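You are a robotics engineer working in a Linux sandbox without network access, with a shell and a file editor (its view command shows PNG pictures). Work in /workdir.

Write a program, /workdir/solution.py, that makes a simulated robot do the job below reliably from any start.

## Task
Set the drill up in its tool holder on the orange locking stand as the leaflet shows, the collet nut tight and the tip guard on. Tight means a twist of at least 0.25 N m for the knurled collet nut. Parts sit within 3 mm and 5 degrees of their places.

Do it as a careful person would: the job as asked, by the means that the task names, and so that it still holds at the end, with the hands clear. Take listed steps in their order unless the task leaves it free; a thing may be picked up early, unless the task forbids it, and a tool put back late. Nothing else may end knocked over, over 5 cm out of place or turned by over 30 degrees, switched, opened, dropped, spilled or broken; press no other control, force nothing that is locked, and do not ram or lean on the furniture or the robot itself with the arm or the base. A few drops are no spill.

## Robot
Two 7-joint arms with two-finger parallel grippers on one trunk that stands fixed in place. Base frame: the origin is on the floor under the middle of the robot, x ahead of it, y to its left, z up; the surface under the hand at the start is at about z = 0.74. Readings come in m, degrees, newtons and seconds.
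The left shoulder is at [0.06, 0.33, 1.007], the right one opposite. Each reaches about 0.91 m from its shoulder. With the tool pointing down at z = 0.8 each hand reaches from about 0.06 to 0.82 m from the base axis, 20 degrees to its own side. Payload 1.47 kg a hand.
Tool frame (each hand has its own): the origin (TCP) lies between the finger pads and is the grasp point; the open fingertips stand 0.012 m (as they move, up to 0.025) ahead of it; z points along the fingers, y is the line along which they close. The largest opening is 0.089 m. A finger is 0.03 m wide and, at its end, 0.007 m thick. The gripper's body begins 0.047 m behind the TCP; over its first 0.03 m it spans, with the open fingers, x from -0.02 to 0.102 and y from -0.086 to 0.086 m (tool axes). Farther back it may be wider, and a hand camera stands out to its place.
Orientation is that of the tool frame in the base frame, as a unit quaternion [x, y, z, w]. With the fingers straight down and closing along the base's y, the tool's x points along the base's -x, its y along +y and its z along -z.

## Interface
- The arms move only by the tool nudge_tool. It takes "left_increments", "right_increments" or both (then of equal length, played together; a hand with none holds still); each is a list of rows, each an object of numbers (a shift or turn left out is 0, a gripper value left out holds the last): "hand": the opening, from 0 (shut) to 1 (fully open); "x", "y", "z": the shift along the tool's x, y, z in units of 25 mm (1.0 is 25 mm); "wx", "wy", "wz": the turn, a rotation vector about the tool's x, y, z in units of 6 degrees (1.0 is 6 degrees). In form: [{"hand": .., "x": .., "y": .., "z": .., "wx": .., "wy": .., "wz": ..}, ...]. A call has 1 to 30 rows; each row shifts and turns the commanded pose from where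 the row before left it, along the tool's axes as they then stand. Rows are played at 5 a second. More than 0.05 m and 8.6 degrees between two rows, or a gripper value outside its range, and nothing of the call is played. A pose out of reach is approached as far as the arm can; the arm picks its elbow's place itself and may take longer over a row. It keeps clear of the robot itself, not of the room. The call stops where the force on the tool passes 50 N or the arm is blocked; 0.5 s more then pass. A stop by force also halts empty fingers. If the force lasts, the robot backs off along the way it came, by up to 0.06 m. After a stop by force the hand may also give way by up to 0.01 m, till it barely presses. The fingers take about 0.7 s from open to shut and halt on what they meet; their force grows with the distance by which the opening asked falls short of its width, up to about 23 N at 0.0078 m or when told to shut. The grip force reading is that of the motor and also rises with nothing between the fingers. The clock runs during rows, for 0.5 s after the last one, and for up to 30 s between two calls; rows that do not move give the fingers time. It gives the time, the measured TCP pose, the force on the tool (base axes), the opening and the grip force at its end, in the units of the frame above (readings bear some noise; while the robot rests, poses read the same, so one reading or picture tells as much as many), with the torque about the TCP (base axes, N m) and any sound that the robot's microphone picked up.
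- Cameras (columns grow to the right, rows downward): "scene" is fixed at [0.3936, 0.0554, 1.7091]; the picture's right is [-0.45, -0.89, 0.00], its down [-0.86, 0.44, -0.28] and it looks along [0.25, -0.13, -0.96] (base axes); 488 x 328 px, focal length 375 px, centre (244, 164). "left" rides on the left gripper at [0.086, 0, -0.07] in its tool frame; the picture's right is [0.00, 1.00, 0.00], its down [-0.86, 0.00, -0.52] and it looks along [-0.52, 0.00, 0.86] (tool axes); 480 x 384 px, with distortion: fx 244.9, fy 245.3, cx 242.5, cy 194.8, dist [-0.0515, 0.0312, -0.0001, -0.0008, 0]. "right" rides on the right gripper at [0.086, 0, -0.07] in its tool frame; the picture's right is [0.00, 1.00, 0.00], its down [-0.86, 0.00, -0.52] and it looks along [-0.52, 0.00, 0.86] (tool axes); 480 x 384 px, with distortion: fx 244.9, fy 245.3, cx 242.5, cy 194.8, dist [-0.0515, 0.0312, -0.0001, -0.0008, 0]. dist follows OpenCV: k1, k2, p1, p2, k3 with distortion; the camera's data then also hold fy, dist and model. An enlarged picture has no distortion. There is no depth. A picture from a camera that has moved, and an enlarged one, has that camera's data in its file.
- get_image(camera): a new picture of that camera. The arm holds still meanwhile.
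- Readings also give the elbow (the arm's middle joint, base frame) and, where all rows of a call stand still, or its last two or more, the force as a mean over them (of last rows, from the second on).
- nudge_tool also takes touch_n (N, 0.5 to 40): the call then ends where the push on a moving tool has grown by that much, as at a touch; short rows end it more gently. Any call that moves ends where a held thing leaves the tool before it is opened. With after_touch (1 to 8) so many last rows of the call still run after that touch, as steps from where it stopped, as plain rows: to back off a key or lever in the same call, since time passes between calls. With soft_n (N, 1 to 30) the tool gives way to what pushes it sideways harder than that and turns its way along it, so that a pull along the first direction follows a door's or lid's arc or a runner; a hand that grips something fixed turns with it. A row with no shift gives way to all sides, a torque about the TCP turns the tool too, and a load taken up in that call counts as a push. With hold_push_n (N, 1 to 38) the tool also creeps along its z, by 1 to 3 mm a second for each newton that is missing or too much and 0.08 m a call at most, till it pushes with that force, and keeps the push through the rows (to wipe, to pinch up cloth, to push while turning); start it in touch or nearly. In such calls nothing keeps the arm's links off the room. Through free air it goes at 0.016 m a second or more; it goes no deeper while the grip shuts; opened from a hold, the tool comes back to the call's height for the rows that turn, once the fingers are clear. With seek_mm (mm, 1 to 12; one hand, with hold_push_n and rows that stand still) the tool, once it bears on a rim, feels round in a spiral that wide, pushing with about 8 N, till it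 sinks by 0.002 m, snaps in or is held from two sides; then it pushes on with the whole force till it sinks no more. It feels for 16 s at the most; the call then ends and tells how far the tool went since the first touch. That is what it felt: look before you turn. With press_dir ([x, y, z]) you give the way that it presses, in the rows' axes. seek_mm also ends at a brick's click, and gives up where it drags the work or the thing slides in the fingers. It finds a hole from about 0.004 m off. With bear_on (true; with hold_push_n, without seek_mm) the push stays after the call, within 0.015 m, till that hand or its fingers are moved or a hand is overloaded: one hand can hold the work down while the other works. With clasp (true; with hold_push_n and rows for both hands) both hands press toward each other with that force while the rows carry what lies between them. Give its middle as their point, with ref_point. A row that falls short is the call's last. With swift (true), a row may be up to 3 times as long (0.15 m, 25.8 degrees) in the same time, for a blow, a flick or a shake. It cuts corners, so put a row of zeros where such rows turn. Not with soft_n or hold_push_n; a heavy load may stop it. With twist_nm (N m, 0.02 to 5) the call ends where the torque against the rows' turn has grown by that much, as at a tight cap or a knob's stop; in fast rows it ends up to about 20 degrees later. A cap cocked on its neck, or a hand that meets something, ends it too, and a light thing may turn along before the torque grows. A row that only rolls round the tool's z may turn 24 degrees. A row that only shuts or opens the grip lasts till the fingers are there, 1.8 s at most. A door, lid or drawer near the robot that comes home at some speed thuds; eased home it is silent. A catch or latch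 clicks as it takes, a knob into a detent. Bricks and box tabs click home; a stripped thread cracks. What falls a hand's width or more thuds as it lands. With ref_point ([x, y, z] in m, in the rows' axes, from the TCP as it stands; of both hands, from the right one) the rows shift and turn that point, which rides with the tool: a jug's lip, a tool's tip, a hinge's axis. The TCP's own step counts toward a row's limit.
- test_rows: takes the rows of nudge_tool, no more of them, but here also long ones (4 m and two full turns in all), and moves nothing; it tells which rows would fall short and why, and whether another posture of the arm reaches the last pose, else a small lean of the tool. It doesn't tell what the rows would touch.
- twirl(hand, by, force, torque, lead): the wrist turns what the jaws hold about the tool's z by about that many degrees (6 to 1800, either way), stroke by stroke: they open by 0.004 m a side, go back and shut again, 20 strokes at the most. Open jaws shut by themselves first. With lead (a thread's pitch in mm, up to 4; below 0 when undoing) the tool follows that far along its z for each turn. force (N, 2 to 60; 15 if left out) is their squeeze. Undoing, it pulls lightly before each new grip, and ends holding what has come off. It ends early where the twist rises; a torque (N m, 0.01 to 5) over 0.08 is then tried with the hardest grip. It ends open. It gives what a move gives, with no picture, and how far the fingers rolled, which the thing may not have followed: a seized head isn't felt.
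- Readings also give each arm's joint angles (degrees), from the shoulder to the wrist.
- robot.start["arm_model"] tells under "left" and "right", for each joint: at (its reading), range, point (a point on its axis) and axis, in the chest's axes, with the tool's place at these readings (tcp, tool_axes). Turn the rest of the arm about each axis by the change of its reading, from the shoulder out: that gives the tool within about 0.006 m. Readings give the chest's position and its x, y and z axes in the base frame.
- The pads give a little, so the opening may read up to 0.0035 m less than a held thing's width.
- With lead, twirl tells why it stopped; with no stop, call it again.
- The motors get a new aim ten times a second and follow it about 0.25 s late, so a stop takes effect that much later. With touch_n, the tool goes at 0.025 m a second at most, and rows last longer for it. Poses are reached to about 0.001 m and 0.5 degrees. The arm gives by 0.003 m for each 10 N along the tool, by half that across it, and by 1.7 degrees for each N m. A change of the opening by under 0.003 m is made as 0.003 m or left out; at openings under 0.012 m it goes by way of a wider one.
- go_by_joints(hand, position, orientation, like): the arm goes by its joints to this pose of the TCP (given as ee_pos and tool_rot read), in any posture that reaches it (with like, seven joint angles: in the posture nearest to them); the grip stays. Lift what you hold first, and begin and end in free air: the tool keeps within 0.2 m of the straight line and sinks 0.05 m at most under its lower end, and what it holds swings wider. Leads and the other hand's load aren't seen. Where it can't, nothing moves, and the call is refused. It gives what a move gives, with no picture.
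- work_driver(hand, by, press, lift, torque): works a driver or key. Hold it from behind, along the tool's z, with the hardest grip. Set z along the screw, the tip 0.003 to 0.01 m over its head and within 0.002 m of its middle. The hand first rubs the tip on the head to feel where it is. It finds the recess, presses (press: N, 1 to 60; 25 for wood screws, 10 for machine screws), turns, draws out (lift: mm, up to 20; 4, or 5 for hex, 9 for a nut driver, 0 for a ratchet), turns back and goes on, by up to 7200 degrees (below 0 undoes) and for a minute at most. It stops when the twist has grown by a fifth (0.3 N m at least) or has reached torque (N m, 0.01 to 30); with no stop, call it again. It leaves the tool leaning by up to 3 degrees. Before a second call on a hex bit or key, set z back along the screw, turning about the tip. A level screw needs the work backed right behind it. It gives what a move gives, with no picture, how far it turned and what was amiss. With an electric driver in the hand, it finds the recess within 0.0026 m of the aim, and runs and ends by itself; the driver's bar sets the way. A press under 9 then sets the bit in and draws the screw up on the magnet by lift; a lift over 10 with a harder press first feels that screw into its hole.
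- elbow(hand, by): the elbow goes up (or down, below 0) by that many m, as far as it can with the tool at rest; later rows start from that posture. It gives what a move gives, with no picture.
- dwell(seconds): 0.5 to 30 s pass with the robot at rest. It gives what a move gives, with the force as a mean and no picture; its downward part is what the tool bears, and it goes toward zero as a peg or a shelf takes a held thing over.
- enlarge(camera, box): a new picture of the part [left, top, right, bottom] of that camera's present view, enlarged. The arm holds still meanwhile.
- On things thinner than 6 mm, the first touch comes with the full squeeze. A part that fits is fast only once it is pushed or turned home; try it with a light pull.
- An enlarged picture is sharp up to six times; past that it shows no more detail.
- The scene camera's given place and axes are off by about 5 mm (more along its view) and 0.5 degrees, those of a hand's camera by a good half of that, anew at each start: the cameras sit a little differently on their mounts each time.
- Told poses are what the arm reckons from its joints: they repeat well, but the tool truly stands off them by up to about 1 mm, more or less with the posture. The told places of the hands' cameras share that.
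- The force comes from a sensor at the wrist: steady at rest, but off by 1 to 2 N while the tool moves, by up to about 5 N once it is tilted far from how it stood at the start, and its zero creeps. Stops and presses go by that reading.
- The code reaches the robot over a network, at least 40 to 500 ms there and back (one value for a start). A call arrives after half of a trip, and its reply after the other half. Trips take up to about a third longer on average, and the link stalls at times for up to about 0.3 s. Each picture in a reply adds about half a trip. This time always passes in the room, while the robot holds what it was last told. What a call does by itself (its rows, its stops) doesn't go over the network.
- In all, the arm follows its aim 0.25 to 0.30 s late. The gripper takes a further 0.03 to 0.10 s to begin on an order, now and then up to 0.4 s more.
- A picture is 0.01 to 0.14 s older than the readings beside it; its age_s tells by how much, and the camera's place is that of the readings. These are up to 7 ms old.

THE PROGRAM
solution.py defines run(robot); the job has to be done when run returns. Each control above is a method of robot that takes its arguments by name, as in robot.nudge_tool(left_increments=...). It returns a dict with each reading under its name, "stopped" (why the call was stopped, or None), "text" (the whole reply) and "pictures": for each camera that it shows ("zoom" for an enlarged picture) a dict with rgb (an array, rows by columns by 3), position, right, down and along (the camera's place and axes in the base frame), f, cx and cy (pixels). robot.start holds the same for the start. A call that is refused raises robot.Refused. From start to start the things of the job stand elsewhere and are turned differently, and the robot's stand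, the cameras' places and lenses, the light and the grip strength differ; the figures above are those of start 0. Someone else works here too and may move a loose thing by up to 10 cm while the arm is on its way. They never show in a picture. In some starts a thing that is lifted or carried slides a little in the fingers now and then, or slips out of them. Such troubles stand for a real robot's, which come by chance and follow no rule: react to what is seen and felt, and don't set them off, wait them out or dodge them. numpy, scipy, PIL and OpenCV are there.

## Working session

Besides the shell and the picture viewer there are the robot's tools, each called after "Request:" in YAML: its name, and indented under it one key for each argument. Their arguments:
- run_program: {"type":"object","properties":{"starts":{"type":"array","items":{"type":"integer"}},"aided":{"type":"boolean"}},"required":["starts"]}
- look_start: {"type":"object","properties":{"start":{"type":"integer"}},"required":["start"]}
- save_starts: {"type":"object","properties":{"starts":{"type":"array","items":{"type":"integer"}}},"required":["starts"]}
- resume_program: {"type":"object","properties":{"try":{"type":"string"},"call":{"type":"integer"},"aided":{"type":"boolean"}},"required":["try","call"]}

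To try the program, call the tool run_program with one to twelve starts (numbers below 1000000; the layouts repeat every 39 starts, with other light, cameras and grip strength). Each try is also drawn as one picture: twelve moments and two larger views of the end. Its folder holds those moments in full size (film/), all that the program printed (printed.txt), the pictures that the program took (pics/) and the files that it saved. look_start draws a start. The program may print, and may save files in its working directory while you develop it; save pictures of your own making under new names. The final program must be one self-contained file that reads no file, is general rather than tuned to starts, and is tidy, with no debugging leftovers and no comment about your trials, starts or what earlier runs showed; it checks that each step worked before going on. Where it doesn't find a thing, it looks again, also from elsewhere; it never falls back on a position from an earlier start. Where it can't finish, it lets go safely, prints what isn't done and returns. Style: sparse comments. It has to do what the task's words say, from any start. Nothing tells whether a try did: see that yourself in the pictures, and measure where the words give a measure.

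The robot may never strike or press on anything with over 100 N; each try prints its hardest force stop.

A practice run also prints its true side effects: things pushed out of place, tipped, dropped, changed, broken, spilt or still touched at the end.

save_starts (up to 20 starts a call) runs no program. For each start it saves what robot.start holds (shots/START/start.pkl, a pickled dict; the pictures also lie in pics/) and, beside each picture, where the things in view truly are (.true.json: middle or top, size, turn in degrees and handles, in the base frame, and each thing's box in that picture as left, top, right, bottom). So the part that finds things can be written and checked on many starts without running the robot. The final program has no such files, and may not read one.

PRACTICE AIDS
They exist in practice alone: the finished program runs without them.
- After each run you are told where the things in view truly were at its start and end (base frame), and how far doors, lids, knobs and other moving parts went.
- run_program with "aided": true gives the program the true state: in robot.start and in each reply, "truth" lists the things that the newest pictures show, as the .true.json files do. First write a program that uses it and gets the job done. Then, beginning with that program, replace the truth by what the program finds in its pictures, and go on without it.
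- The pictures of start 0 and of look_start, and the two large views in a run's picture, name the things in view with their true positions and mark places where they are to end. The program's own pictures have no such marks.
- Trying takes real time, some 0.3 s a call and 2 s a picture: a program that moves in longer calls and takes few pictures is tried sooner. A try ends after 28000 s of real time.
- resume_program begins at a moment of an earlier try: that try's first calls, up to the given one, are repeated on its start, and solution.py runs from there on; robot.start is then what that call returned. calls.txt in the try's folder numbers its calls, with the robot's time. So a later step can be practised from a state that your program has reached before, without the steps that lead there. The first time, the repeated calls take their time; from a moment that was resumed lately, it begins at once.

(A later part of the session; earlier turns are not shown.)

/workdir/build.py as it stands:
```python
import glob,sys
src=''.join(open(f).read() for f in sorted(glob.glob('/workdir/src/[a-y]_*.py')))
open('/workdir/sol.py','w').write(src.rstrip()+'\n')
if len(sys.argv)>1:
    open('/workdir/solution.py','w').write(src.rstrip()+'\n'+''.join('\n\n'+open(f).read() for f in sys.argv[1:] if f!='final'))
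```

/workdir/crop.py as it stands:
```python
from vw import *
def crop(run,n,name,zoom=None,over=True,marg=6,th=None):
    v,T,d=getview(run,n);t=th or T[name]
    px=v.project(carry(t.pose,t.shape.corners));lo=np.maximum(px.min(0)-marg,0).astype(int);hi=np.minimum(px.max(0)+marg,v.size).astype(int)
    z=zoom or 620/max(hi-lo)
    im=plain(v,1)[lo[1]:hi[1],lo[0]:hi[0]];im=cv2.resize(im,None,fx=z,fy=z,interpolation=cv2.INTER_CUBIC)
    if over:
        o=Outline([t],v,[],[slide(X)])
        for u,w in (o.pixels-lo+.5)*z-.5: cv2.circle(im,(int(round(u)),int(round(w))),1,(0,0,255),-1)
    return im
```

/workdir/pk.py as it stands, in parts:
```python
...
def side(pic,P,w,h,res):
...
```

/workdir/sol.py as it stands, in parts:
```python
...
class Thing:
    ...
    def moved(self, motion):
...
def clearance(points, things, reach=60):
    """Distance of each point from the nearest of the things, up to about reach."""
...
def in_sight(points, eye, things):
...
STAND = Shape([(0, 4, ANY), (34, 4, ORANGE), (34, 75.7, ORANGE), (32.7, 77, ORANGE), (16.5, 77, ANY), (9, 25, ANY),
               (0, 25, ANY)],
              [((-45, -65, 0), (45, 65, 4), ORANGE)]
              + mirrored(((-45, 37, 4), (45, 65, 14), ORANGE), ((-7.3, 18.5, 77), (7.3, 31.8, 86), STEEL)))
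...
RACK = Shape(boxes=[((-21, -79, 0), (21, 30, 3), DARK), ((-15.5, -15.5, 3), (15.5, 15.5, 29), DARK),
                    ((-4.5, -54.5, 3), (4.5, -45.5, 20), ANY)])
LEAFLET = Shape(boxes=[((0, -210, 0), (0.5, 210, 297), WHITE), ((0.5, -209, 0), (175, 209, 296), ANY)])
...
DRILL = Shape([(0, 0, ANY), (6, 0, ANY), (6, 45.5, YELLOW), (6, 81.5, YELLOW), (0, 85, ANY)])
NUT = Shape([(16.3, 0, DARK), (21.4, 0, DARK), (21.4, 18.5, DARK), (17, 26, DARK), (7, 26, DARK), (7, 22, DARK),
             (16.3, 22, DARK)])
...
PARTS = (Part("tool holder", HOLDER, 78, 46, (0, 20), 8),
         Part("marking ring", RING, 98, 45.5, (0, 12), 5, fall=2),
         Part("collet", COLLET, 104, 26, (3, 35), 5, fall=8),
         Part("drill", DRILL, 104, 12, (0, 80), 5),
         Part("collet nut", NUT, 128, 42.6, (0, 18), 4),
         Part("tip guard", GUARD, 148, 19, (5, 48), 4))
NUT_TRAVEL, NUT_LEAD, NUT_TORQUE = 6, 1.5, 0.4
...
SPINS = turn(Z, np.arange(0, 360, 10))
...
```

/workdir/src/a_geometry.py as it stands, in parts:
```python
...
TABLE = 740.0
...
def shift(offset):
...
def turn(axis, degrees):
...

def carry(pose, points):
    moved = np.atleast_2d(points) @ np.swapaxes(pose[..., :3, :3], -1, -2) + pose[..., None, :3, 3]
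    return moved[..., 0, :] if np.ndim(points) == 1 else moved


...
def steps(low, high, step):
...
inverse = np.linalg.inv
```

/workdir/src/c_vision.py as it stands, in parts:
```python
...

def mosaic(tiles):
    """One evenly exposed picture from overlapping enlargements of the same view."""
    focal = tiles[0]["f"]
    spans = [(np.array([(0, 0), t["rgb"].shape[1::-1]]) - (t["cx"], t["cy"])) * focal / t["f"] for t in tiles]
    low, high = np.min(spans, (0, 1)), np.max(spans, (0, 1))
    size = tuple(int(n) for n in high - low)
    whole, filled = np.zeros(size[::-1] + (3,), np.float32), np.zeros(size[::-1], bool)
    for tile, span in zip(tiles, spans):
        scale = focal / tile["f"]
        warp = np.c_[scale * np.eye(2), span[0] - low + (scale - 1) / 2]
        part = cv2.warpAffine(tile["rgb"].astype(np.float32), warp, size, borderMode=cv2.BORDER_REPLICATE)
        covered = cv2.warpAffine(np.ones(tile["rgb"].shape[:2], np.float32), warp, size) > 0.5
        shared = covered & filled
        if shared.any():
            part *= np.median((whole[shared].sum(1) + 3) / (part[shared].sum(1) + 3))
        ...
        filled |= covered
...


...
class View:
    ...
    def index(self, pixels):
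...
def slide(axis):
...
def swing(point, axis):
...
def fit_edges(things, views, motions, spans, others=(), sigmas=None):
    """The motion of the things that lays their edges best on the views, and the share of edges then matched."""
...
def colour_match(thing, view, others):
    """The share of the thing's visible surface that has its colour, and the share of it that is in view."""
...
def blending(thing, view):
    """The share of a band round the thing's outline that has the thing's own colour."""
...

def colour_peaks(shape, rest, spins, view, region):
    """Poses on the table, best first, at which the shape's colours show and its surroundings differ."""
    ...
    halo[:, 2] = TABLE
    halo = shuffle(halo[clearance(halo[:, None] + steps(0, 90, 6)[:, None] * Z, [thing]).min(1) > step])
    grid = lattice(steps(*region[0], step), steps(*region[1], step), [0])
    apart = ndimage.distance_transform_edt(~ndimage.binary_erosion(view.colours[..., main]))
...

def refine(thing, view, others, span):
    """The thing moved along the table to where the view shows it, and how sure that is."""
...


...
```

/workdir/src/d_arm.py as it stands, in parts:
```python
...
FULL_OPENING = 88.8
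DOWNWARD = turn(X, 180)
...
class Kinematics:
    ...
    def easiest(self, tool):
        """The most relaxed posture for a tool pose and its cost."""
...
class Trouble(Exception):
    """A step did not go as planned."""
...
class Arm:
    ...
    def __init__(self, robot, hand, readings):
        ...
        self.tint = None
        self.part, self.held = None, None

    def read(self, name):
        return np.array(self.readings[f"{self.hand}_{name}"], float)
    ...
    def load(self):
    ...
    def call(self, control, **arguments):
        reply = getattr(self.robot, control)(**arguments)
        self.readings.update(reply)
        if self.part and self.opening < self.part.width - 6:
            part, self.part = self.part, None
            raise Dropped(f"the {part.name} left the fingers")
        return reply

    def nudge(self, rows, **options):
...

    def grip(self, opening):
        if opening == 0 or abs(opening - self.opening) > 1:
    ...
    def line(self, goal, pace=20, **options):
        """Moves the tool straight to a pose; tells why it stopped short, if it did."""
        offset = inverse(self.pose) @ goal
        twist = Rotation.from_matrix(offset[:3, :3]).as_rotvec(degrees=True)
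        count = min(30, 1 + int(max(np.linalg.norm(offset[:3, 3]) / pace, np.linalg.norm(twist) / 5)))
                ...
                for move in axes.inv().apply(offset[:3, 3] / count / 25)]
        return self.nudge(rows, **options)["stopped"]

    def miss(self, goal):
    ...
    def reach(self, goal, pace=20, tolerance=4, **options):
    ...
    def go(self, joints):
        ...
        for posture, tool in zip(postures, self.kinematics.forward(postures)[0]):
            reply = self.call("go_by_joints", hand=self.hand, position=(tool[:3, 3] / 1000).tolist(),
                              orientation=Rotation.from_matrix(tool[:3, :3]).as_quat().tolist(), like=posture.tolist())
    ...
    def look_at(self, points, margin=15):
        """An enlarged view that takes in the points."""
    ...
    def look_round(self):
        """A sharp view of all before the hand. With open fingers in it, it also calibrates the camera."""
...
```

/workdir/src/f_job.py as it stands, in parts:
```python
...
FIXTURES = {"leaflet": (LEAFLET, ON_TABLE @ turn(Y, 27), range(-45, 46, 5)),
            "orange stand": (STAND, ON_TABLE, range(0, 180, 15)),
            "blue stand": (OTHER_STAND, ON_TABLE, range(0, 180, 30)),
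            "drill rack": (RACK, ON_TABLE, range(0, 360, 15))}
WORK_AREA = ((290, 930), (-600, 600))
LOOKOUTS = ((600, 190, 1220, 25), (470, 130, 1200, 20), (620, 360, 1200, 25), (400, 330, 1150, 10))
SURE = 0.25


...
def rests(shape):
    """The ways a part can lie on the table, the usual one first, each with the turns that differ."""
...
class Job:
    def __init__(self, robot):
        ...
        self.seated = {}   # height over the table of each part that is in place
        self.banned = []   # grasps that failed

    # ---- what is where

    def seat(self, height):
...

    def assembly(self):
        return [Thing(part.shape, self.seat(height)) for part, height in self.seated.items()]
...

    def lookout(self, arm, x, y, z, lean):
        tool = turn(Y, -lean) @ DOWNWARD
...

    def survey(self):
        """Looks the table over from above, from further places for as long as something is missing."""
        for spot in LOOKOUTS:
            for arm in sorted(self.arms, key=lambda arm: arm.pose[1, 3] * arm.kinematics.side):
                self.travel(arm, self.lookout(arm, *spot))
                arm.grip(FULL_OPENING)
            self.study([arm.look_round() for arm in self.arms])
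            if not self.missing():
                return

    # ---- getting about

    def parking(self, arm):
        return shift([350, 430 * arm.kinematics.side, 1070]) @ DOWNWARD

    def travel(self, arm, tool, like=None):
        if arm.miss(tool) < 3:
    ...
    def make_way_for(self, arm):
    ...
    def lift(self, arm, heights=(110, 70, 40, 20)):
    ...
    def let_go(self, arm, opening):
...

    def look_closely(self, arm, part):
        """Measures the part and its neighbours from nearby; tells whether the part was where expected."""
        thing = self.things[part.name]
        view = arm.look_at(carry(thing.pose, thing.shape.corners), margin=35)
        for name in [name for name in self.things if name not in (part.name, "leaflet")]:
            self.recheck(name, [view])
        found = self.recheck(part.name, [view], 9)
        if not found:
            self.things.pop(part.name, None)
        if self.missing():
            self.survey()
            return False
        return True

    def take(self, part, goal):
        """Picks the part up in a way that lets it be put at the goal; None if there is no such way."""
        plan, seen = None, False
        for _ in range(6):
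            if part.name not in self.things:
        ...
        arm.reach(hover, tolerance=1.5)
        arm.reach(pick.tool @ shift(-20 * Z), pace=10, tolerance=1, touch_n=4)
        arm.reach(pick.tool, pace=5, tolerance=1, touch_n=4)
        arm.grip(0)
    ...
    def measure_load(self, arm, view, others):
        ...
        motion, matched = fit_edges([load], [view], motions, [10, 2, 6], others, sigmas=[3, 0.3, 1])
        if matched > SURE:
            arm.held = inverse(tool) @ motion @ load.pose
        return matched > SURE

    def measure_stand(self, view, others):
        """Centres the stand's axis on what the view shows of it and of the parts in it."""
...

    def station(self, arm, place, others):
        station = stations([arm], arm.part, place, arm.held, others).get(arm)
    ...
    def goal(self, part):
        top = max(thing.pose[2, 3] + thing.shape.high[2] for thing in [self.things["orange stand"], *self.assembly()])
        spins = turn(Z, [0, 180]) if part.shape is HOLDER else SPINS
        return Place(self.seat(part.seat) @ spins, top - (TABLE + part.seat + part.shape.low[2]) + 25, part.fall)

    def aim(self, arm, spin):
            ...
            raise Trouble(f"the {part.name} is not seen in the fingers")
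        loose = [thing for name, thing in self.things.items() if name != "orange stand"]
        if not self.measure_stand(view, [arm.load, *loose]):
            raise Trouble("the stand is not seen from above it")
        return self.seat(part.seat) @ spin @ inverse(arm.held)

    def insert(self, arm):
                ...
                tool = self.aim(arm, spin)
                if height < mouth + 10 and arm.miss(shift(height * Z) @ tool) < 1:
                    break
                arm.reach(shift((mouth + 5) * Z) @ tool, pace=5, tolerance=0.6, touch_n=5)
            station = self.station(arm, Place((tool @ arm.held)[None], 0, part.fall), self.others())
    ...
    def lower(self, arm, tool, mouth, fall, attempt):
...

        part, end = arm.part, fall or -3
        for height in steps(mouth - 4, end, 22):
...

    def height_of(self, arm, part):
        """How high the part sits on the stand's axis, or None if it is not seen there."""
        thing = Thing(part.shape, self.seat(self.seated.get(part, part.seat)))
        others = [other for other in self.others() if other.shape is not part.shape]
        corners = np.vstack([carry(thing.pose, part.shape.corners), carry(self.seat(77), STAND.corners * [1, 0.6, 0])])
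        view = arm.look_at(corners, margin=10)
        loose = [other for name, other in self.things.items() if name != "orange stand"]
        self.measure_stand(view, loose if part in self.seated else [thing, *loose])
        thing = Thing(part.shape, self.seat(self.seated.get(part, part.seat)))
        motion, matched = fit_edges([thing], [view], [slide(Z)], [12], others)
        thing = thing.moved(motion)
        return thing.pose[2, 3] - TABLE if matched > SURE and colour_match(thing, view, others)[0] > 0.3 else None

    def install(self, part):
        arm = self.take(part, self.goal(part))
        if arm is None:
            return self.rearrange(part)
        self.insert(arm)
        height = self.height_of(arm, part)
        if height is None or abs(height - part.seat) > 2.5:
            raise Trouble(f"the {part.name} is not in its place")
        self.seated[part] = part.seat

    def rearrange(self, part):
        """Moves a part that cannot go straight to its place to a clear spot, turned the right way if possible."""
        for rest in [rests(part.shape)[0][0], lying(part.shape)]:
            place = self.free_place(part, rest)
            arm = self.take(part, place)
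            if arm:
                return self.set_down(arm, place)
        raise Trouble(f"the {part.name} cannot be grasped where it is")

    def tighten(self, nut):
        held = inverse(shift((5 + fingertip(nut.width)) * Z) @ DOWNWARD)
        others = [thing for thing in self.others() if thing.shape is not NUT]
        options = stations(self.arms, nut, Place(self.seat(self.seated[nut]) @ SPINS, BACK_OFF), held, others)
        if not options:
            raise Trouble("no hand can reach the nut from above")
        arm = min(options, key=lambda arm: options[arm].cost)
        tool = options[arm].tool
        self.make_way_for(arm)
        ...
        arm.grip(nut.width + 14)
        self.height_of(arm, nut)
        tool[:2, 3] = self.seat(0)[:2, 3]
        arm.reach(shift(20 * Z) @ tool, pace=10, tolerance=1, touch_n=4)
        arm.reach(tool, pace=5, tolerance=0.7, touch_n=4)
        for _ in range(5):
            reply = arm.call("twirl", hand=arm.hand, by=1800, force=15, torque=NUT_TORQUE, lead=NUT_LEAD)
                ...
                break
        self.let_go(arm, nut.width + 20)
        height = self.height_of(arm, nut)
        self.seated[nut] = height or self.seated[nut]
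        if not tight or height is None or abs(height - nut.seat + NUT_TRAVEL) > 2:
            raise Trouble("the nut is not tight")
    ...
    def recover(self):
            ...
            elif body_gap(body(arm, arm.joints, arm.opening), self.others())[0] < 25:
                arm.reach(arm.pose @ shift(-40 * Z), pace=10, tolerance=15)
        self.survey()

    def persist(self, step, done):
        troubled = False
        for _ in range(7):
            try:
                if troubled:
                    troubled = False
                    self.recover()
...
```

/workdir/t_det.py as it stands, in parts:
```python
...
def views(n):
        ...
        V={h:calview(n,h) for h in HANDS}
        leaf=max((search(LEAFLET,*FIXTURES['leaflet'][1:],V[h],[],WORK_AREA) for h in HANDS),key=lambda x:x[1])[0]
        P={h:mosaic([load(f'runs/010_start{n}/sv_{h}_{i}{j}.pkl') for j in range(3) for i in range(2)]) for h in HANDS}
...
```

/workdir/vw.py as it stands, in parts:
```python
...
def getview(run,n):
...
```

```bash
cd /workdir && awk -F'[[ ]' '$2>=19 && $2<=82' runs/011_start8/log.txt | cut -c1-170 | grep -v "fit refine"
```

```text
[19 t46]   go_by l [ 350.7  429.3 1069.9] F [0.4, 0.2, 0.0] w88.8   
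[20 t48]   go_by r [447.4 -68.5 830.7] F [0.0, -0.3, 0.3] w88.8   
[21 t49]   nudge r [447.6 -68.7 831. ] F [0.1, -0.1, 0.1] w58.0   
[23 t50] VIEW 5 install>take>look_closely right lens [ 82.2  -3.4 -66.3]
[23 t50] PLAN tool holder right cost 6.5/0.8 lean 70 tip [ 7.5 -0.  14.3] yaw 85 open 58 0.0s
[24 t52]   nudge r [446.7 -69.5 830.9] F [0.3, -0.1, 0.1] w58.0   
[25 t54]   nudge r [453.4 -84.1 794.2] F [-0.1, 0.0, 0.4] w58.0 {'touch_n': 4}  
[26 t55]   nudge r [457.2 -90.4 775.7] F [0.3, 0.0, 0.1] w58.0 {'touch_n': 4}  
[27 t57]   nudge r [456.8 -90.3 775.8] F [0.2, 0.2, -0.1] w45.6   
[28 t60]   nudge r [456.9 -90.7 886.4] F [-0.1, 0.0, -5.7] w45.6   
[28 t60] STATION cost 4.2 [ 625.5 -113.7  841.9] fall 0.0 [ 13.  71. -29.  69. -78. -87.  46.]
[29 t62]   go_by r [697.7 -48.5 942.8] F [-0.7, -0.2, -5.2] w45.6   
[30 t64]   go_by r [747.6 -48.4 984.8] F [-0.7, -0.3, -5.4] w45.6   
[31 t67]   go_by r [ 625.8 -113.7  946.8] F [-0.8, -0.1, -5.1] w45.6   
[33 t68] VIEW 6 install>insert>aim right lens [ 82.2  -3.4 -66.3]
[33 t68]     fit measure_load 6 HOLDER [628.2 -98.5 914.2] d [ 0.1  0.9 -0.2] 0.2deg q0.48 TRUTH err [ 0.2  0.5 -2.8] tilt 0 est 0.3
[33 t68]     fit measure_stand 6 STAND [ 629.6 -100.6  783.5] d [ 1.9 -1.3  0. ] 1.1deg q0.58 
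[34 t70]   nudge r [ 626.9 -115.6  927.1] F [-0.7, -0.1, -5.3] w45.6 {'touch_n': 5}  
[35 t70]   nudge r [ 627.1 -116.2  927.1] F [-1.0, 0.0, -5.0] w45.6 {'touch_n': 5}  
[36 t71]   nudge r [ 626.6 -115.9  926.8] F [-0.8, -0.1, -5.4] w45.6 {'touch_n': 5}  
[37 t72]   nudge r [ 627.2 -116.   927.5] F [-1.0, -0.2, -5.4] w45.6 {'touch_n': 5}  
[39 t73] VIEW 7 install>insert>aim right lens [ 82.2  -3.4 -66.3]
[39 t73]     fit measure_load 7 HOLDER [ 629.7 -101.   894. ] d [-0.   0.  -0.6] 0.1deg q0.51 TRUTH err [-0.3  0.  -3. ] tilt 0 est 0.3
[39 t73]     fit measure_stand 7 STAND [ 629.7 -101.1  783.5] d [ 0.1 -0.4  0. ] 0.1deg q0.54 
[39 t73] STATION cost 3.2 [ 627.  -116.3  842.7] fall 0.0 [  9.  69. -22.  71. -82. -84.  45.]
[40 t75]   nudge r [ 627.4 -116.3  918.5] F [-1.2, 0.0, -5.5] w45.6 {'touch_n': 8}  
[41 t77]   nudge r [ 627.1 -116.7  899.2] F [-1.0, 0.2, -5.4] w45.6 {'touch_n': 8}  
[42 t80]   nudge r [ 627.4 -116.5  879.4] F [-1.0, -0.3, -5.3] w45.6 {'touch_n': 8}  
[43 t82]   nudge r [ 627.3 -115.   859.6] F [-0.6, -0.4, -5.4] w45.6 {'touch_n': 8}  
[44 t84]   nudge r [ 627.  -115.6  840. ] F [-0.8, 2.1, -4.3] w45.6 {'touch_n': 8}  
[44 t84] LOWER True
[45 t85]   nudge r [ 627.1 -116.   840.1] F [-1.0, 0.0, 0.2] w58.0   
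[46 t87]   nudge r [ 617.  -172.5  861.2] F [-1.0, 0.2, 0.0] w58.0   
[48 t88] VIEW 8 install>height_of right lens [ 82.2  -3.4 -66.3]
[48 t88]     fit measure_stand 8 STAND [ 629.5 -101.   783.5] d [-0.2  0.1  0. ] 0.3deg q0.56 
[48 t88]     fit height_of 8 HOLDER [ 629.5 -101.   807.5] d [ 0.  0. -2.] 0.0deg q0.52 TRUTH err [-0.5  0.  -1.5] tilt 0 est 0.0
[48 t88] HEIGHT_OF 77.49667342638384
[48 t88] PLAN marking ring right cost 3.6/0.6 lean 0 tip [ 0. -0.  3.] yaw 40 open 57.5 0.5s
[49 t90]   go_by r [ 616.9 -172.6  951.2] F [-1.3, -0.2, 0.1] w58.0   
[50 t92]   go_by r [700.5 -47.8 982.2] F [-0.5, -0.4, 0.6] w58.0   
[51 t94]   go_by r [370.4 -71.3 826.2] F [0.0, 0.0, -0.3] w58.0   
[53 t95] VIEW 9 install>take>look_closely right lens [ 82.2  -3.4 -66.3]
[53 t95] PLAN marking ring right cost 3.6/0.6 lean 0 tip [ 0. -0.  3.] yaw 40 open 57.5 0.1s
[54 t96]   nudge r [369.7 -70.8 827.2] F [-0.2, -0.2, -0.1] w58.0   
[55 t98]   nudge r [370.6 -70.  785.5] F [-0.3, -0.2, 0.2] w58.0 {'touch_n': 4}  
[56 t99]   nudge r [370.4 -69.7 786.9] F [-0.1, 0.0, -0.1] w58.0 {'touch_n': 4}  
[57 t100]   nudge r [370.2 -71.2 785.7] F [-0.1, 0.0, -0.3] w58.0 {'touch_n': 4}  
[58 t101]   nudge r [370.5 -71.  786.5] F [0.1, 0.0, -0.4] w58.0 {'touch_n': 4}  
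[59 t102]   nudge r [370.3 -70.8 766.1] F [-0.3, -0.3, -0.3] w58.0 {'touch_n': 4}  
[60 t104]   nudge r [370.4 -70.6 766.3] F [-0.1, -0.3, -0.1] w44.9   
[61 t106]   nudge r [370.1 -70.8 877. ] F [-0.1, 0.1, -0.5] w44.9   
[61 t106] STATION cost 2.3 [ 629.5 -101.   866.3] fall 2.0 [21. 33.  2. 88. -1. 59.  3.]
[62 t108]   go_by r [504.3 -59.5 911.7] F [-0.1, -0.4, -0.3] w44.9   
[63 t109]   go_by r [ 630.3 -101.6  923.7] F [-0.3, -0.4, -0.1] w44.9   
[65 t110] VIEW 10 install>insert>aim right lens [ 82.2  -3.4 -66.3]
[65 t110]     fit measure_load 10 RING [ 629.7 -101.2  902.6] d [-0.2 -0.1 -0.8] 0.2deg q0.59 TRUTH err [-0.3 -1.2 -0.4] tilt 0 est 0.1
[65 t110]     fit measure_stand 10 STAND [ 629.4 -101.4  783.5] d [-0.1 -0.4  0. ] 0.2deg q0.45 
[66 t112]   nudge r [ 629.  -101.3  903.3] F [-0.2, -0.3, -0.8] w44.9 {'touch_n': 5}  
[67 t113]   nudge r [ 629.7 -100.6  904.1] F [-0.3, -0.1, -0.3] w44.9 {'touch_n': 5}  
[68 t114]   nudge r [ 629.5 -102.3  903.8] F [-0.2, -0.2, -0.6] w44.9 {'touch_n': 5}  
[69 t115]   nudge r [ 629.6 -100.7  905.2] F [-0.2, 0.2, -0.4] w44.9 {'touch_n': 5}  
[71 t116] VIEW 11 install>insert>aim right lens [ 82.2  -3.4 -66.3]
[71 t116]     fit measure_load 11 RING [ 629.4 -100.8  883.8] d [-0.1 -0.  -0.1] 0.1deg q0.61 TRUTH err [-0.6 -0.8 -1.2] tilt 1 est 0.4
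[71 t116]     fit measure_stand 11 STAND [ 629.2 -101.   783.5] d [-0.2  0.4  0. ] 0.0deg q0.45 
[72 t117]   nudge r [ 629.5 -100.9  903.8] F [-0.2, 0.0, -0.3] w44.9 {'touch_n': 5}  
[73 t118]   nudge r [ 629.6 -101.   904. ] F [-0.2, 0.1, -0.3] w44.9 {'touch_n': 5}  
[75 t119] VIEW 12 install>insert>aim right lens [ 82.2  -3.4 -66.3]
[75 t119]     fit measure_load 12 RING [ 629.3 -100.9  882.6] d [-0.1 -0.  -0.1] 0.1deg q0.62 TRUTH err [-0.7 -0.9 -1.4] tilt 1 est 0.3
[75 t119]     fit measure_stand 12 STAND [ 629.3 -101.1  783.5] d [ 0.  -0.1  0. ] 0.1deg q0.44 
[75 t119] STATION cost 1.9 [ 629.5 -101.   867.3] fall 2.0 [21. 33.  1. 89. -1. 58.  3.]
[76 t121]   nudge r [ 630.1 -101.7  896.1] F [-0.3, 0.0, -0.2] w44.9 {'touch_n': 5}  
[77 t122]   nudge r [ 628.7 -101.   880.5] F [-0.4, -0.4, -0.1] w44.9 {'touch_n': 5}  
[78 t124]   nudge r [ 629.2 -100.9  868. ] F [-0.1, -0.7, 0.1] w44.9 {'touch_n': 5}  
[78 t124] LOWER True
[79 t125]   nudge r [ 629.1 -100.9  867.9] F [-0.3, -0.4, 0.0] w57.6   
[80 t127]   nudge r [ 629.5 -100.9  928.2] F [0.1, -0.2, -0.5] w57.6   
[82 t128] VIEW 13 install>height_of right lens [ 82.2  -3.4 -66.3]
[82 t128]     fit measure_stand 13 STAND [ 629.3 -101.3  783.5] d [ 0.  -0.2  0. ] 0.1deg q0.44 
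[82 t128]     fit height_of 13 RING [ 629.3 -101.3  843.9] d [ 0.   0.  -0.1] 0.0deg q0.52 TRUTH err [-0.7 -0.3 -0.1] tilt 0 est 0.0
[82 t128] HEIGHT_OF 97.91250257343722
[82 t128] PLAN collet left cost 14.8/1.3 lean 90 tip [ 8. -0. 41.] yaw -84 open 38 3.7s
```

```bash
cd /workdir && export OMP_NUM_THREADS=1 OPENBLAS_NUM_THREADS=1 && python3 - <<'E'
def sub(f,*pairs):
    s=open(f).read()
    for a,b in pairs:
        assert s.count(a)==1,(f,a,s.count(a))
        s=s.replace(a,b)
    open(f,'w').write(s)
open('ed.py','w').write('''def sub(f,*pairs):
    f='/workdir/src/'+f
    s=open(f).read()
    for a,b in pairs:
        assert s.count(a)==1,(f,a,s.count(a))
        s=s.replace(a,b)
    open(f,'w').write(s)
def between(f,a,b,new):
    f='/workdir/src/'+f
    s=open(f).read();assert s.count(a)==1,(a,s.count(a));i=s.index(a);j=s.index(b,i+1) if b else len(s)
    open(f,'w').write(s[:i]+new+s[j:])
''')
from ed import *
sub('a_geometry.py',('''def carry(''','''def halfway(a, b):
    pose = shift((a[:3, 3] + b[:3, 3]) / 2)
    pose[:3, :3] = Rotation.from_matrix([a[:3, :3], b[:3, :3]]).mean().as_matrix()
    return pose


def carry('''))
sub('d_arm.py',('''        self.part, self.held = None, None
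''','''        self.part, self.held = None, None
        self.aimed = None   # where the last move was to end, unless it was stopped
'''),
('''        self.readings.update(reply)
''','''        self.readings.update(reply)
        if reply["stopped"]:
            self.aimed = None
'''),
('''        offset = inverse(self.pose) @ goal
        twist =''','''        on_course = self.aimed is not None and self.miss(self.aimed) < 3
        offset = inverse(halfway(self.aimed, self.pose) if on_course else self.pose) @ goal
        twist ='''),
('''        return self.nudge(rows, **options)["stopped"]
''','''        self.aimed = goal
        return self.nudge(rows, **options)["stopped"]
'''),
('''            reply = self.call("go_by_joints"''','''            self.aimed = None
            reply = self.call("go_by_joints"'''))
between('c_vision.py','def refine(',None,'''def sureness_of(thing, edges, view, others):
    colour, visible = colour_match(thing, view, others)
    return max(edges, 0) * min(1.0, colour / 0.75) ** 2 * min(1.0, visible / 0.6) ** 0.5


def refine(thing, view, others, span):
    """The thing moved along the table to where the view shows it, and how sure that is."""
    motions, spans = [slide(X), slide(Y)], [span, span]
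    if abs(thing.pose[2, 2]) < 0.99 or thing.shape.boxes:
        motions.append(swing(thing.middle, Z))
        spans.append(np.degrees(span / thing.shape.radius) + 2)
    motion, edges = fit_edges([thing], [view], motions, spans, others)
    thing = thing.moved(motion)
    return thing, sureness_of(thing, edges, view, others) * min(1.0, 1.15 - blending(thing, view))


def search(shape, rest, spins, view, others, doubts=()):
    """The likeliest place of a shape in the view, and how sure that is. doubts: places that deceived before."""
    def clashes(pose, depth):
        gaps = clearance(carry(pose, skin), others)
        return gaps.min() < -depth or np.mean(gaps < 1) > 0.4

    best, tried, skin = (None, 0.0), [], shape.skin(shape.radius / 5)[0]
    for pose in colour_peaks(shape, rest, spins, view):
        points = carry(pose, skin)
        if any(np.linalg.norm(points - old, axis=1).mean() < shape.radius / 4 for old in tried):
            continue
        if clashes(pose, 10) or not in_sight(points[::5], view.eye, others).any():
            continue
        tried.append(points)
        thing, sureness = refine(Thing(shape, pose), view, others, max(7, shape.radius / 8))
        sureness *= 0.5 ** sum(np.linalg.norm(thing.middle - doubt) < 15 for doubt in doubts)
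        if sureness > best[1] and not clashes(thing.pose, 7):
            best = thing, sureness
        if len(tried) * best[1] > 1 and best[1] > SURE or len(tried) == 12:
            break
    return best


''')
sub('c_vision.py',('def colour_peaks(shape, rest, spins, view, region):','def colour_peaks(shape, rest, spins, view):'),
('steps(*region[0], step), steps(*region[1], step)','steps(*WORK_AREA[0], step), steps(*WORK_AREA[1], step)'),
('''def mosaic(''','''WORK_AREA = ((280, 960), (-620, 620))
SURE, DOUBTFUL = 0.33, 0.18


def mosaic('''))
sub('f_job.py',('''WORK_AREA = ((290, 930), (-600, 600))
''',''),('''SURE = 0.25
''',''),('''        self.banned = []   # grasps that failed
''','''        self.banned = []   # grasps that failed
        self.doubts = []   # places where a close look did not bear a find out
'''))
between('f_job.py','    def assembly(self):','    def lookout(','''    def assembly(self, without=None):
        return [Thing(part.shape, self.seat(height)) for part, height in self.seated.items() if part is not without]

    def top(self, without=None):
        return max([77] + [height + part.shape.high[2] for part, height in self.seated.items() if part is not without])

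    def others(self, *names):
        return [thing for name, thing in self.things.items() if name not in names] + self.assembly()

    def loose(self):
        return [part for part in PARTS if part not in self.seated and all(arm.part is not part for arm in self.arms)]

    def find(self, name, shape, ways, views, least):
        others, best = self.others(name), (least, None)
        for rest, spins in ways:
            for view in views:
                thing, sureness = search(shape, rest, spins, view, others, self.doubts)
                if sureness > best[0]:
                    best = sureness, thing
            if best[0] > 1.3 * SURE:
                break
            best = best[0] * (1.15 if best[1] else 1), best[1]
        if best[1]:
            self.things[name] = best[1]

    def recheck(self, name, views, span=7):
        """Corrects a known thing's place from the views; forgets a loose part that is plainly gone."""
        thing, others = self.things[name], self.others(name)
        visible, view = max(((colour_match(thing, view, others)[1], view) for view in views), key=lambda v: v[0])
        if visible > 0.15:
            found, sureness = refine(thing, view, others, span)
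            if sureness > 0.8 * SURE * min(1.0, visible / 0.6) ** 0.5:
                distance = np.linalg.norm(view.eye - found.middle)
                if distance < 330 and visible > 0.4 or np.linalg.norm(found.middle - thing.middle) > distance / 80:
                    self.things[name] = found
                return True
        if visible > 0.7 and name not in FIXTURES:
            del self.things[name]
        return False

    def missing(self):
        return [name for name in [*FIXTURES, *(part.name for part in self.loose())] if name not in self.things]

    def study(self, views, least):
        for name, (shape, rest, spins) in FIXTURES.items():
            if name not in self.things:
                self.find(name, shape, [(rest, spins)], views, DOUBTFUL if shape in (LEAFLET, RACK) else least)
        for part in sorted(self.loose(), key=lambda part: -part.shape.radius):
            if part.name not in self.things and part.shape is DRILL and "drill rack" in self.things:
                self.things[part.name] = Thing(DRILL, self.things["drill rack"].pose @ shift(4 * Z))
                if not self.recheck(part.name, views):
                    self.things.pop(part.name, None)
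            if part.name not in self.things:
                self.find(part.name, part.shape, rests(part.shape), views, least)

''')
between('f_job.py','    def survey(self):','    # ---- getting about','''    def survey(self):
        """Looks the table over from above, from further places for as long as something is missing."""
        views = []
        for spot in LOOKOUTS:
            for arm in sorted(self.arms, key=lambda arm: arm.pose[1, 3] * arm.kinematics.side):
                self.travel(arm, self.lookout(arm, *spot))
                arm.grip(FULL_OPENING)
            views += [arm.look_round() for arm in self.arms]
            for name in list(self.things):
                self.recheck(name, views[-2:])
            self.study(views[-2:], SURE)
            if not self.missing():
                return
        self.study(views, DOUBTFUL)

''')
between('f_job.py','    def look_closely(','    def take(','''    def look_closely(self, arm, part):
        """Measures the part and its neighbours from nearby; tells whether all was where expected."""
        thing, known = self.things[part.name], len(self.things)
        view = arm.look_at(carry(thing.pose, thing.shape.corners), margin=35)
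        for name in [name for name in self.things if name not in (part.name, "leaflet")]:
            self.recheck(name, [view])
        if not self.recheck(part.name, [view], 9):
            self.things.pop(part.name, None)
            self.doubts.append(thing.middle)
        if len(self.things) < known:
            self.survey()
            return False
        return True

''')
between('f_job.py','    def measure_stand(','    def station(','''    def measure_stand(self, view, covers, without=None):
        """Centres the stand on what the view shows of it and the parts in it; gives its pose as the camera sees it."""
        stand, top = self.things["orange stand"], self.seat(self.top(without))[:3, 3]
        others = [thing for thing in self.things.values() if thing is not stand] + covers
        motions = [slide(X), slide(Y), swing(top, Z), swing(top, X), swing(top, Y)]
        motion, matched = fit_edges([*self.assembly(without)[::-1], stand], [view], motions, [7, 7, 0, 0, 0], others,
                                    sigmas=[9, 9, 1, 0.1, 0.1])
        if matched < DOUBTFUL:
            raise Trouble("the stand is not seen from nearby")
        seen = motion @ stand.pose
        stand.pose = shift([*carry(motion, top)[:2], TABLE]) @ turn(Z, np.degrees(np.arctan2(seen[1, 0], seen[0, 0])))
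        return seen

''')
sub('f_job.py',('''        top = max(thing.pose[2, 3] + thing.shape.high[2] for thing in [self.things["orange stand"], *self.assembly()])
''',''),
('top - (TABLE + part.seat + part.shape.low[2]) + 25','self.top() - part.seat - part.shape.low[2] + 25'),
('''        loose = [thing for name, thing in self.things.items() if name != "orange stand"]
        if not self.measure_stand(view, [arm.load, *loose]):
            raise Trouble("the stand is not seen from above it")
''','''        self.measure_stand(view, [arm.load])
'''),
('''        if matched > SURE:
            arm.held = inverse(tool) @ motion @ load.pose
        return matched > SURE
''','''        if matched > 0.8 * SURE:
            arm.held = inverse(tool) @ motion @ load.pose
        return matched > 0.8 * SURE
'''),
('part, end = arm.part, fall or -3','part, end = arm.part, fall or -4'),
('pace=5, tolerance=0.6, touch_n=5','pace=5, tolerance=0.9, touch_n=5'),
('''arm.miss(shift(height * Z) @ tool) < 1:''','''arm.miss(shift(height * Z) @ tool) < 1.3:'''),
('''pace=10, tolerance=1, touch_n=4)
        arm.reach(pick.tool, pace=5, tolerance=1,''','''pace=10, tolerance=1.3, touch_n=4)
        arm.reach(pick.tool, pace=5, tolerance=1.3,'''),
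('''pace=10, tolerance=1, touch_n=4)
        arm.reach(tool, pace=5, tolerance=0.7,''','''pace=10, tolerance=1.3, touch_n=4)
        arm.reach(tool, pace=5, tolerance=1,'''))
between('f_job.py','    def height_of(','    def rearrange(','''    def height_of(self, arm, part):
        """How high the part sits on the stand's axis, or None if it is not seen there."""
        low, high = part.seat - NUT_TRAVEL, self.top(part) - part.shape.low[2]
        expected = Thing(part.shape, self.seat(self.seated.get(part, part.seat)))
        corners = [carry(expected.pose, part.shape.corners), carry(self.seat(77), STAND.corners * [1, 0.6, 0])]
        view = arm.look_at(np.vstack(corners), margin=10)
        stand = self.measure_stand(view, [expected], without=part)
        others = [Thing(STAND, stand)] + [Thing(p.shape, stand @ shift(h * Z)) for p, h in self.seated.items()
                                          if p is not part]
        best = DOUBTFUL, None
        for height in steps(low, high, 8):
            thing = Thing(part.shape, stand @ shift(height * Z))
            motion, edges = fit_edges([thing], [view], [slide(stand[:3, 2]), slide(X), slide(Y)], [5, 0, 0], others,
                                      sigmas=[10, 0.06, 0.06])
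            thing = thing.moved(motion)
            sureness = sureness_of(thing, edges, view, others + [Thing(part.shape, shift(-1e3 * Z))][:0])
            if sureness > best[0]:
                best = sureness, (inverse(stand) @ thing.pose)[2, 3]
        return best[1]

    def check(self, arm, part):
        """Books the part as seated if it is seen so, or as loose if it is stuck higher up."""
        height = self.height_of(arm, part)
        if height is not None and abs(height - part.seat) < 3:
            self.seated[part] = part.seat
        elif height is not None and height > part.seat:
            self.things[part.name] = Thing(part.shape, self.seat(height))

    def inspect(self, part):
        """Looks for the part on the stand, from the side."""
        arm = self.arms[int(self.seat(0)[1, 3] < 0)]
        tool = turn(Z, -30 * arm.kinematics.side) @ turn(Y, -70) @ turn(Z, 180) @ DOWNWARD
        self.make_way_for(arm)
        self.travel(arm, shift(self.seat(self.top() + 70)[:3, 3]) @ turn(Z, 180) @ DOWNWARD)
        self.check(arm, part)

    def install(self, part):
        arm = self.take(part, self.goal(part))
        if arm is None:
            return self.rearrange(part)
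        self.insert(arm)
        self.check(arm, part)
        if part not in self.seated:
            raise Trouble(f"the {part.name} is not in its place")

''')
E
python3 build.py; sed -n '/def recover/,$p' src/f_job.py | head -5
```

```text
    def recover(self):
        """Gets the hands free and clear, and looks again."""
        for arm in self.arms:
            if arm.part:
                self.lift(arm)
```

```bash
cd /workdir && export OMP_NUM_THREADS=1 OPENBLAS_NUM_THREADS=1 && python3 - <<'E'
from ed import *
between('f_job.py','    def height_of(','    def rearrange(','''    def look_at_stand(self, arm, part):
        """A view of the stand with the part's place in it, and the stand's pose as this view has it."""
        expected = Thing(part.shape, self.seat(self.seated.get(part, part.seat)))
        corners = [carry(expected.pose, part.shape.corners), carry(self.seat(77), STAND.corners * [1, 0.6, 0])]
        view = arm.look_at(np.vstack(corners), margin=15)
        return view, self.measure_stand(view, [expected], without=part)

    def height_of(self, arm, part):
        """Looks from the side how high the part sits on the stand's axis; None if it is not seen there."""
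        def effort(tool):
            joints, strain = arm.kinematics.easiest(tool)
            return np.inf if joints is None else strain + np.linalg.norm(joints - arm.joints) / 60

        above = self.seat(max(self.top(), part.seat + part.shape.high[2]) + 75)
        spots = above @ SPINS[::3, None] @ shift([(-20, -110, 0), (-20, 110, 0)]) @ DOWNWARD
        self.travel(arm, min(spots.reshape(-1, 4, 4), key=effort))
        view, stand = self.look_at_stand(arm, part)
        others = [Thing(STAND, stand)] + self.assembly(part)
        best = DOUBTFUL, None
        for height in steps(part.seat - NUT_TRAVEL, self.top(part) - part.shape.low[2], 8):
            thing = Thing(part.shape, stand @ shift(height * Z))
            motion, edges = fit_edges([thing], [view], [slide(stand[:3, 2])], [5], others)
            sureness = sureness_of(thing.moved(motion), edges, view, others)
            if sureness > best[0]:
                best = sureness, height + motion[2, 3]
        return best[1]

    def check(self, arm, part):
        """Books the part as seated if it is seen so, or as loose if it is stuck higher up."""
        height = self.height_of(arm, part)
        if height is not None and abs(height - part.seat) < 3:
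            self.seated[part] = part.seat
        elif height is not None and height > part.seat:
            self.things[part.name] = Thing(part.shape, self.seat(height))

    def install(self, part):
        arm = self.take(part, self.goal(part))
        if arm is None:
            return self.rearrange(part)
        self.insert(arm)
        self.check(arm, part)
        if part not in self.seated:
            raise Trouble(f"the {part.name} is not in its place")

''')
sub('f_job.py',('''        self.height_of(arm, nut)
        tool[:2, 3]''','''        self.look_at_stand(arm, nut)
        tool[:2, 3]'''),
('''        self.let_go(arm, nut.width + 20)
''','''        self.let_go(arm, nut.width + 20)
        self.lift(arm, (30,))
'''),
('abs(height - nut.seat + NUT_TRAVEL) > 2:','abs(height - nut.seat + NUT_TRAVEL) > 3:'),
('''                arm.reach(arm.pose @ shift(-40 * Z), pace=10, tolerance=15)
        self.survey()
''','''                arm.reach(arm.pose @ shift(-40 * Z), pace=10, tolerance=15)
        part = next(iter(self.loose()), None)
        if part and part.name not in self.things and "orange stand" in self.things:
            arm = min(self.arms, key=lambda arm: np.linalg.norm(arm.pose[:3, 3] - self.seat(200)[:3, 3]))
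            self.make_way_for(arm)
            self.check(arm, part)
        if self.missing():
            self.survey()
'''),
('for _ in range(7):','for _ in range(5):'),('for _ in range(6):','for _ in range(5):'),
('''            self.banned = []
            if not''','''            self.banned, self.doubts = [], []
            if not'''))
sub('d_arm.py',('''    def grip(self, opening):''','''    def grip(self, opening):'''))
E
python3 build.py dbg.py && python3 -c "import solution" && rm -f log.txt; sed -i 's/,WORK_AREA)/)/g' t_det.py; python3 - <<'E'
from vw import *
# height check on the old top views, as a test of the code path
R='011_start8'
class A: pass
for n,k in ((8,0),(13,1),(38,2),(42,3),(46,4),(48,4),(53,5)):
    v,T,d=getview(R,n);J=Job.__new__(Job);J.things={k:t for k,t in T.items() if not k.isupper()};part=PARTS[k]
    J.seated={p:p.seat-6*(p.shape is NUT) for p in PARTS[:k]}
    if n==48: J.seated[part]=128
    a=A();a.look_at=lambda *a,**k:v;a.kinematics=A();a.kinematics.easiest=lambda t:(None,0);J.travel=lambda *a:0
    t=time.time();print(n,part.name,part.seat,J.height_of(a,part),J.seat(0)[:2,3],round(time.time()-t,1))
E
```

```text
8 tool holder 78 76.79749308647948 [ 629.65 -100.7 ] 1.6
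13 marking ring 98 97.67399198266305 [ 629.52 -101.45] 1.0
38 collet 104 103.58130914531318 [ 628.68 -101.43] 0.9
42 drill 104 103.24692345530585 [ 628.53 -101.42] 1.0
46 collet nut 128 126.39081320121052 [ 628.83 -101.53] 1.6
48 collet nut 128 120.73838987171199 [ 628.92 -101.34] 1.6
53 tip guard 148 146.30985194064908 [ 628.9  -101.07] 1.3
```

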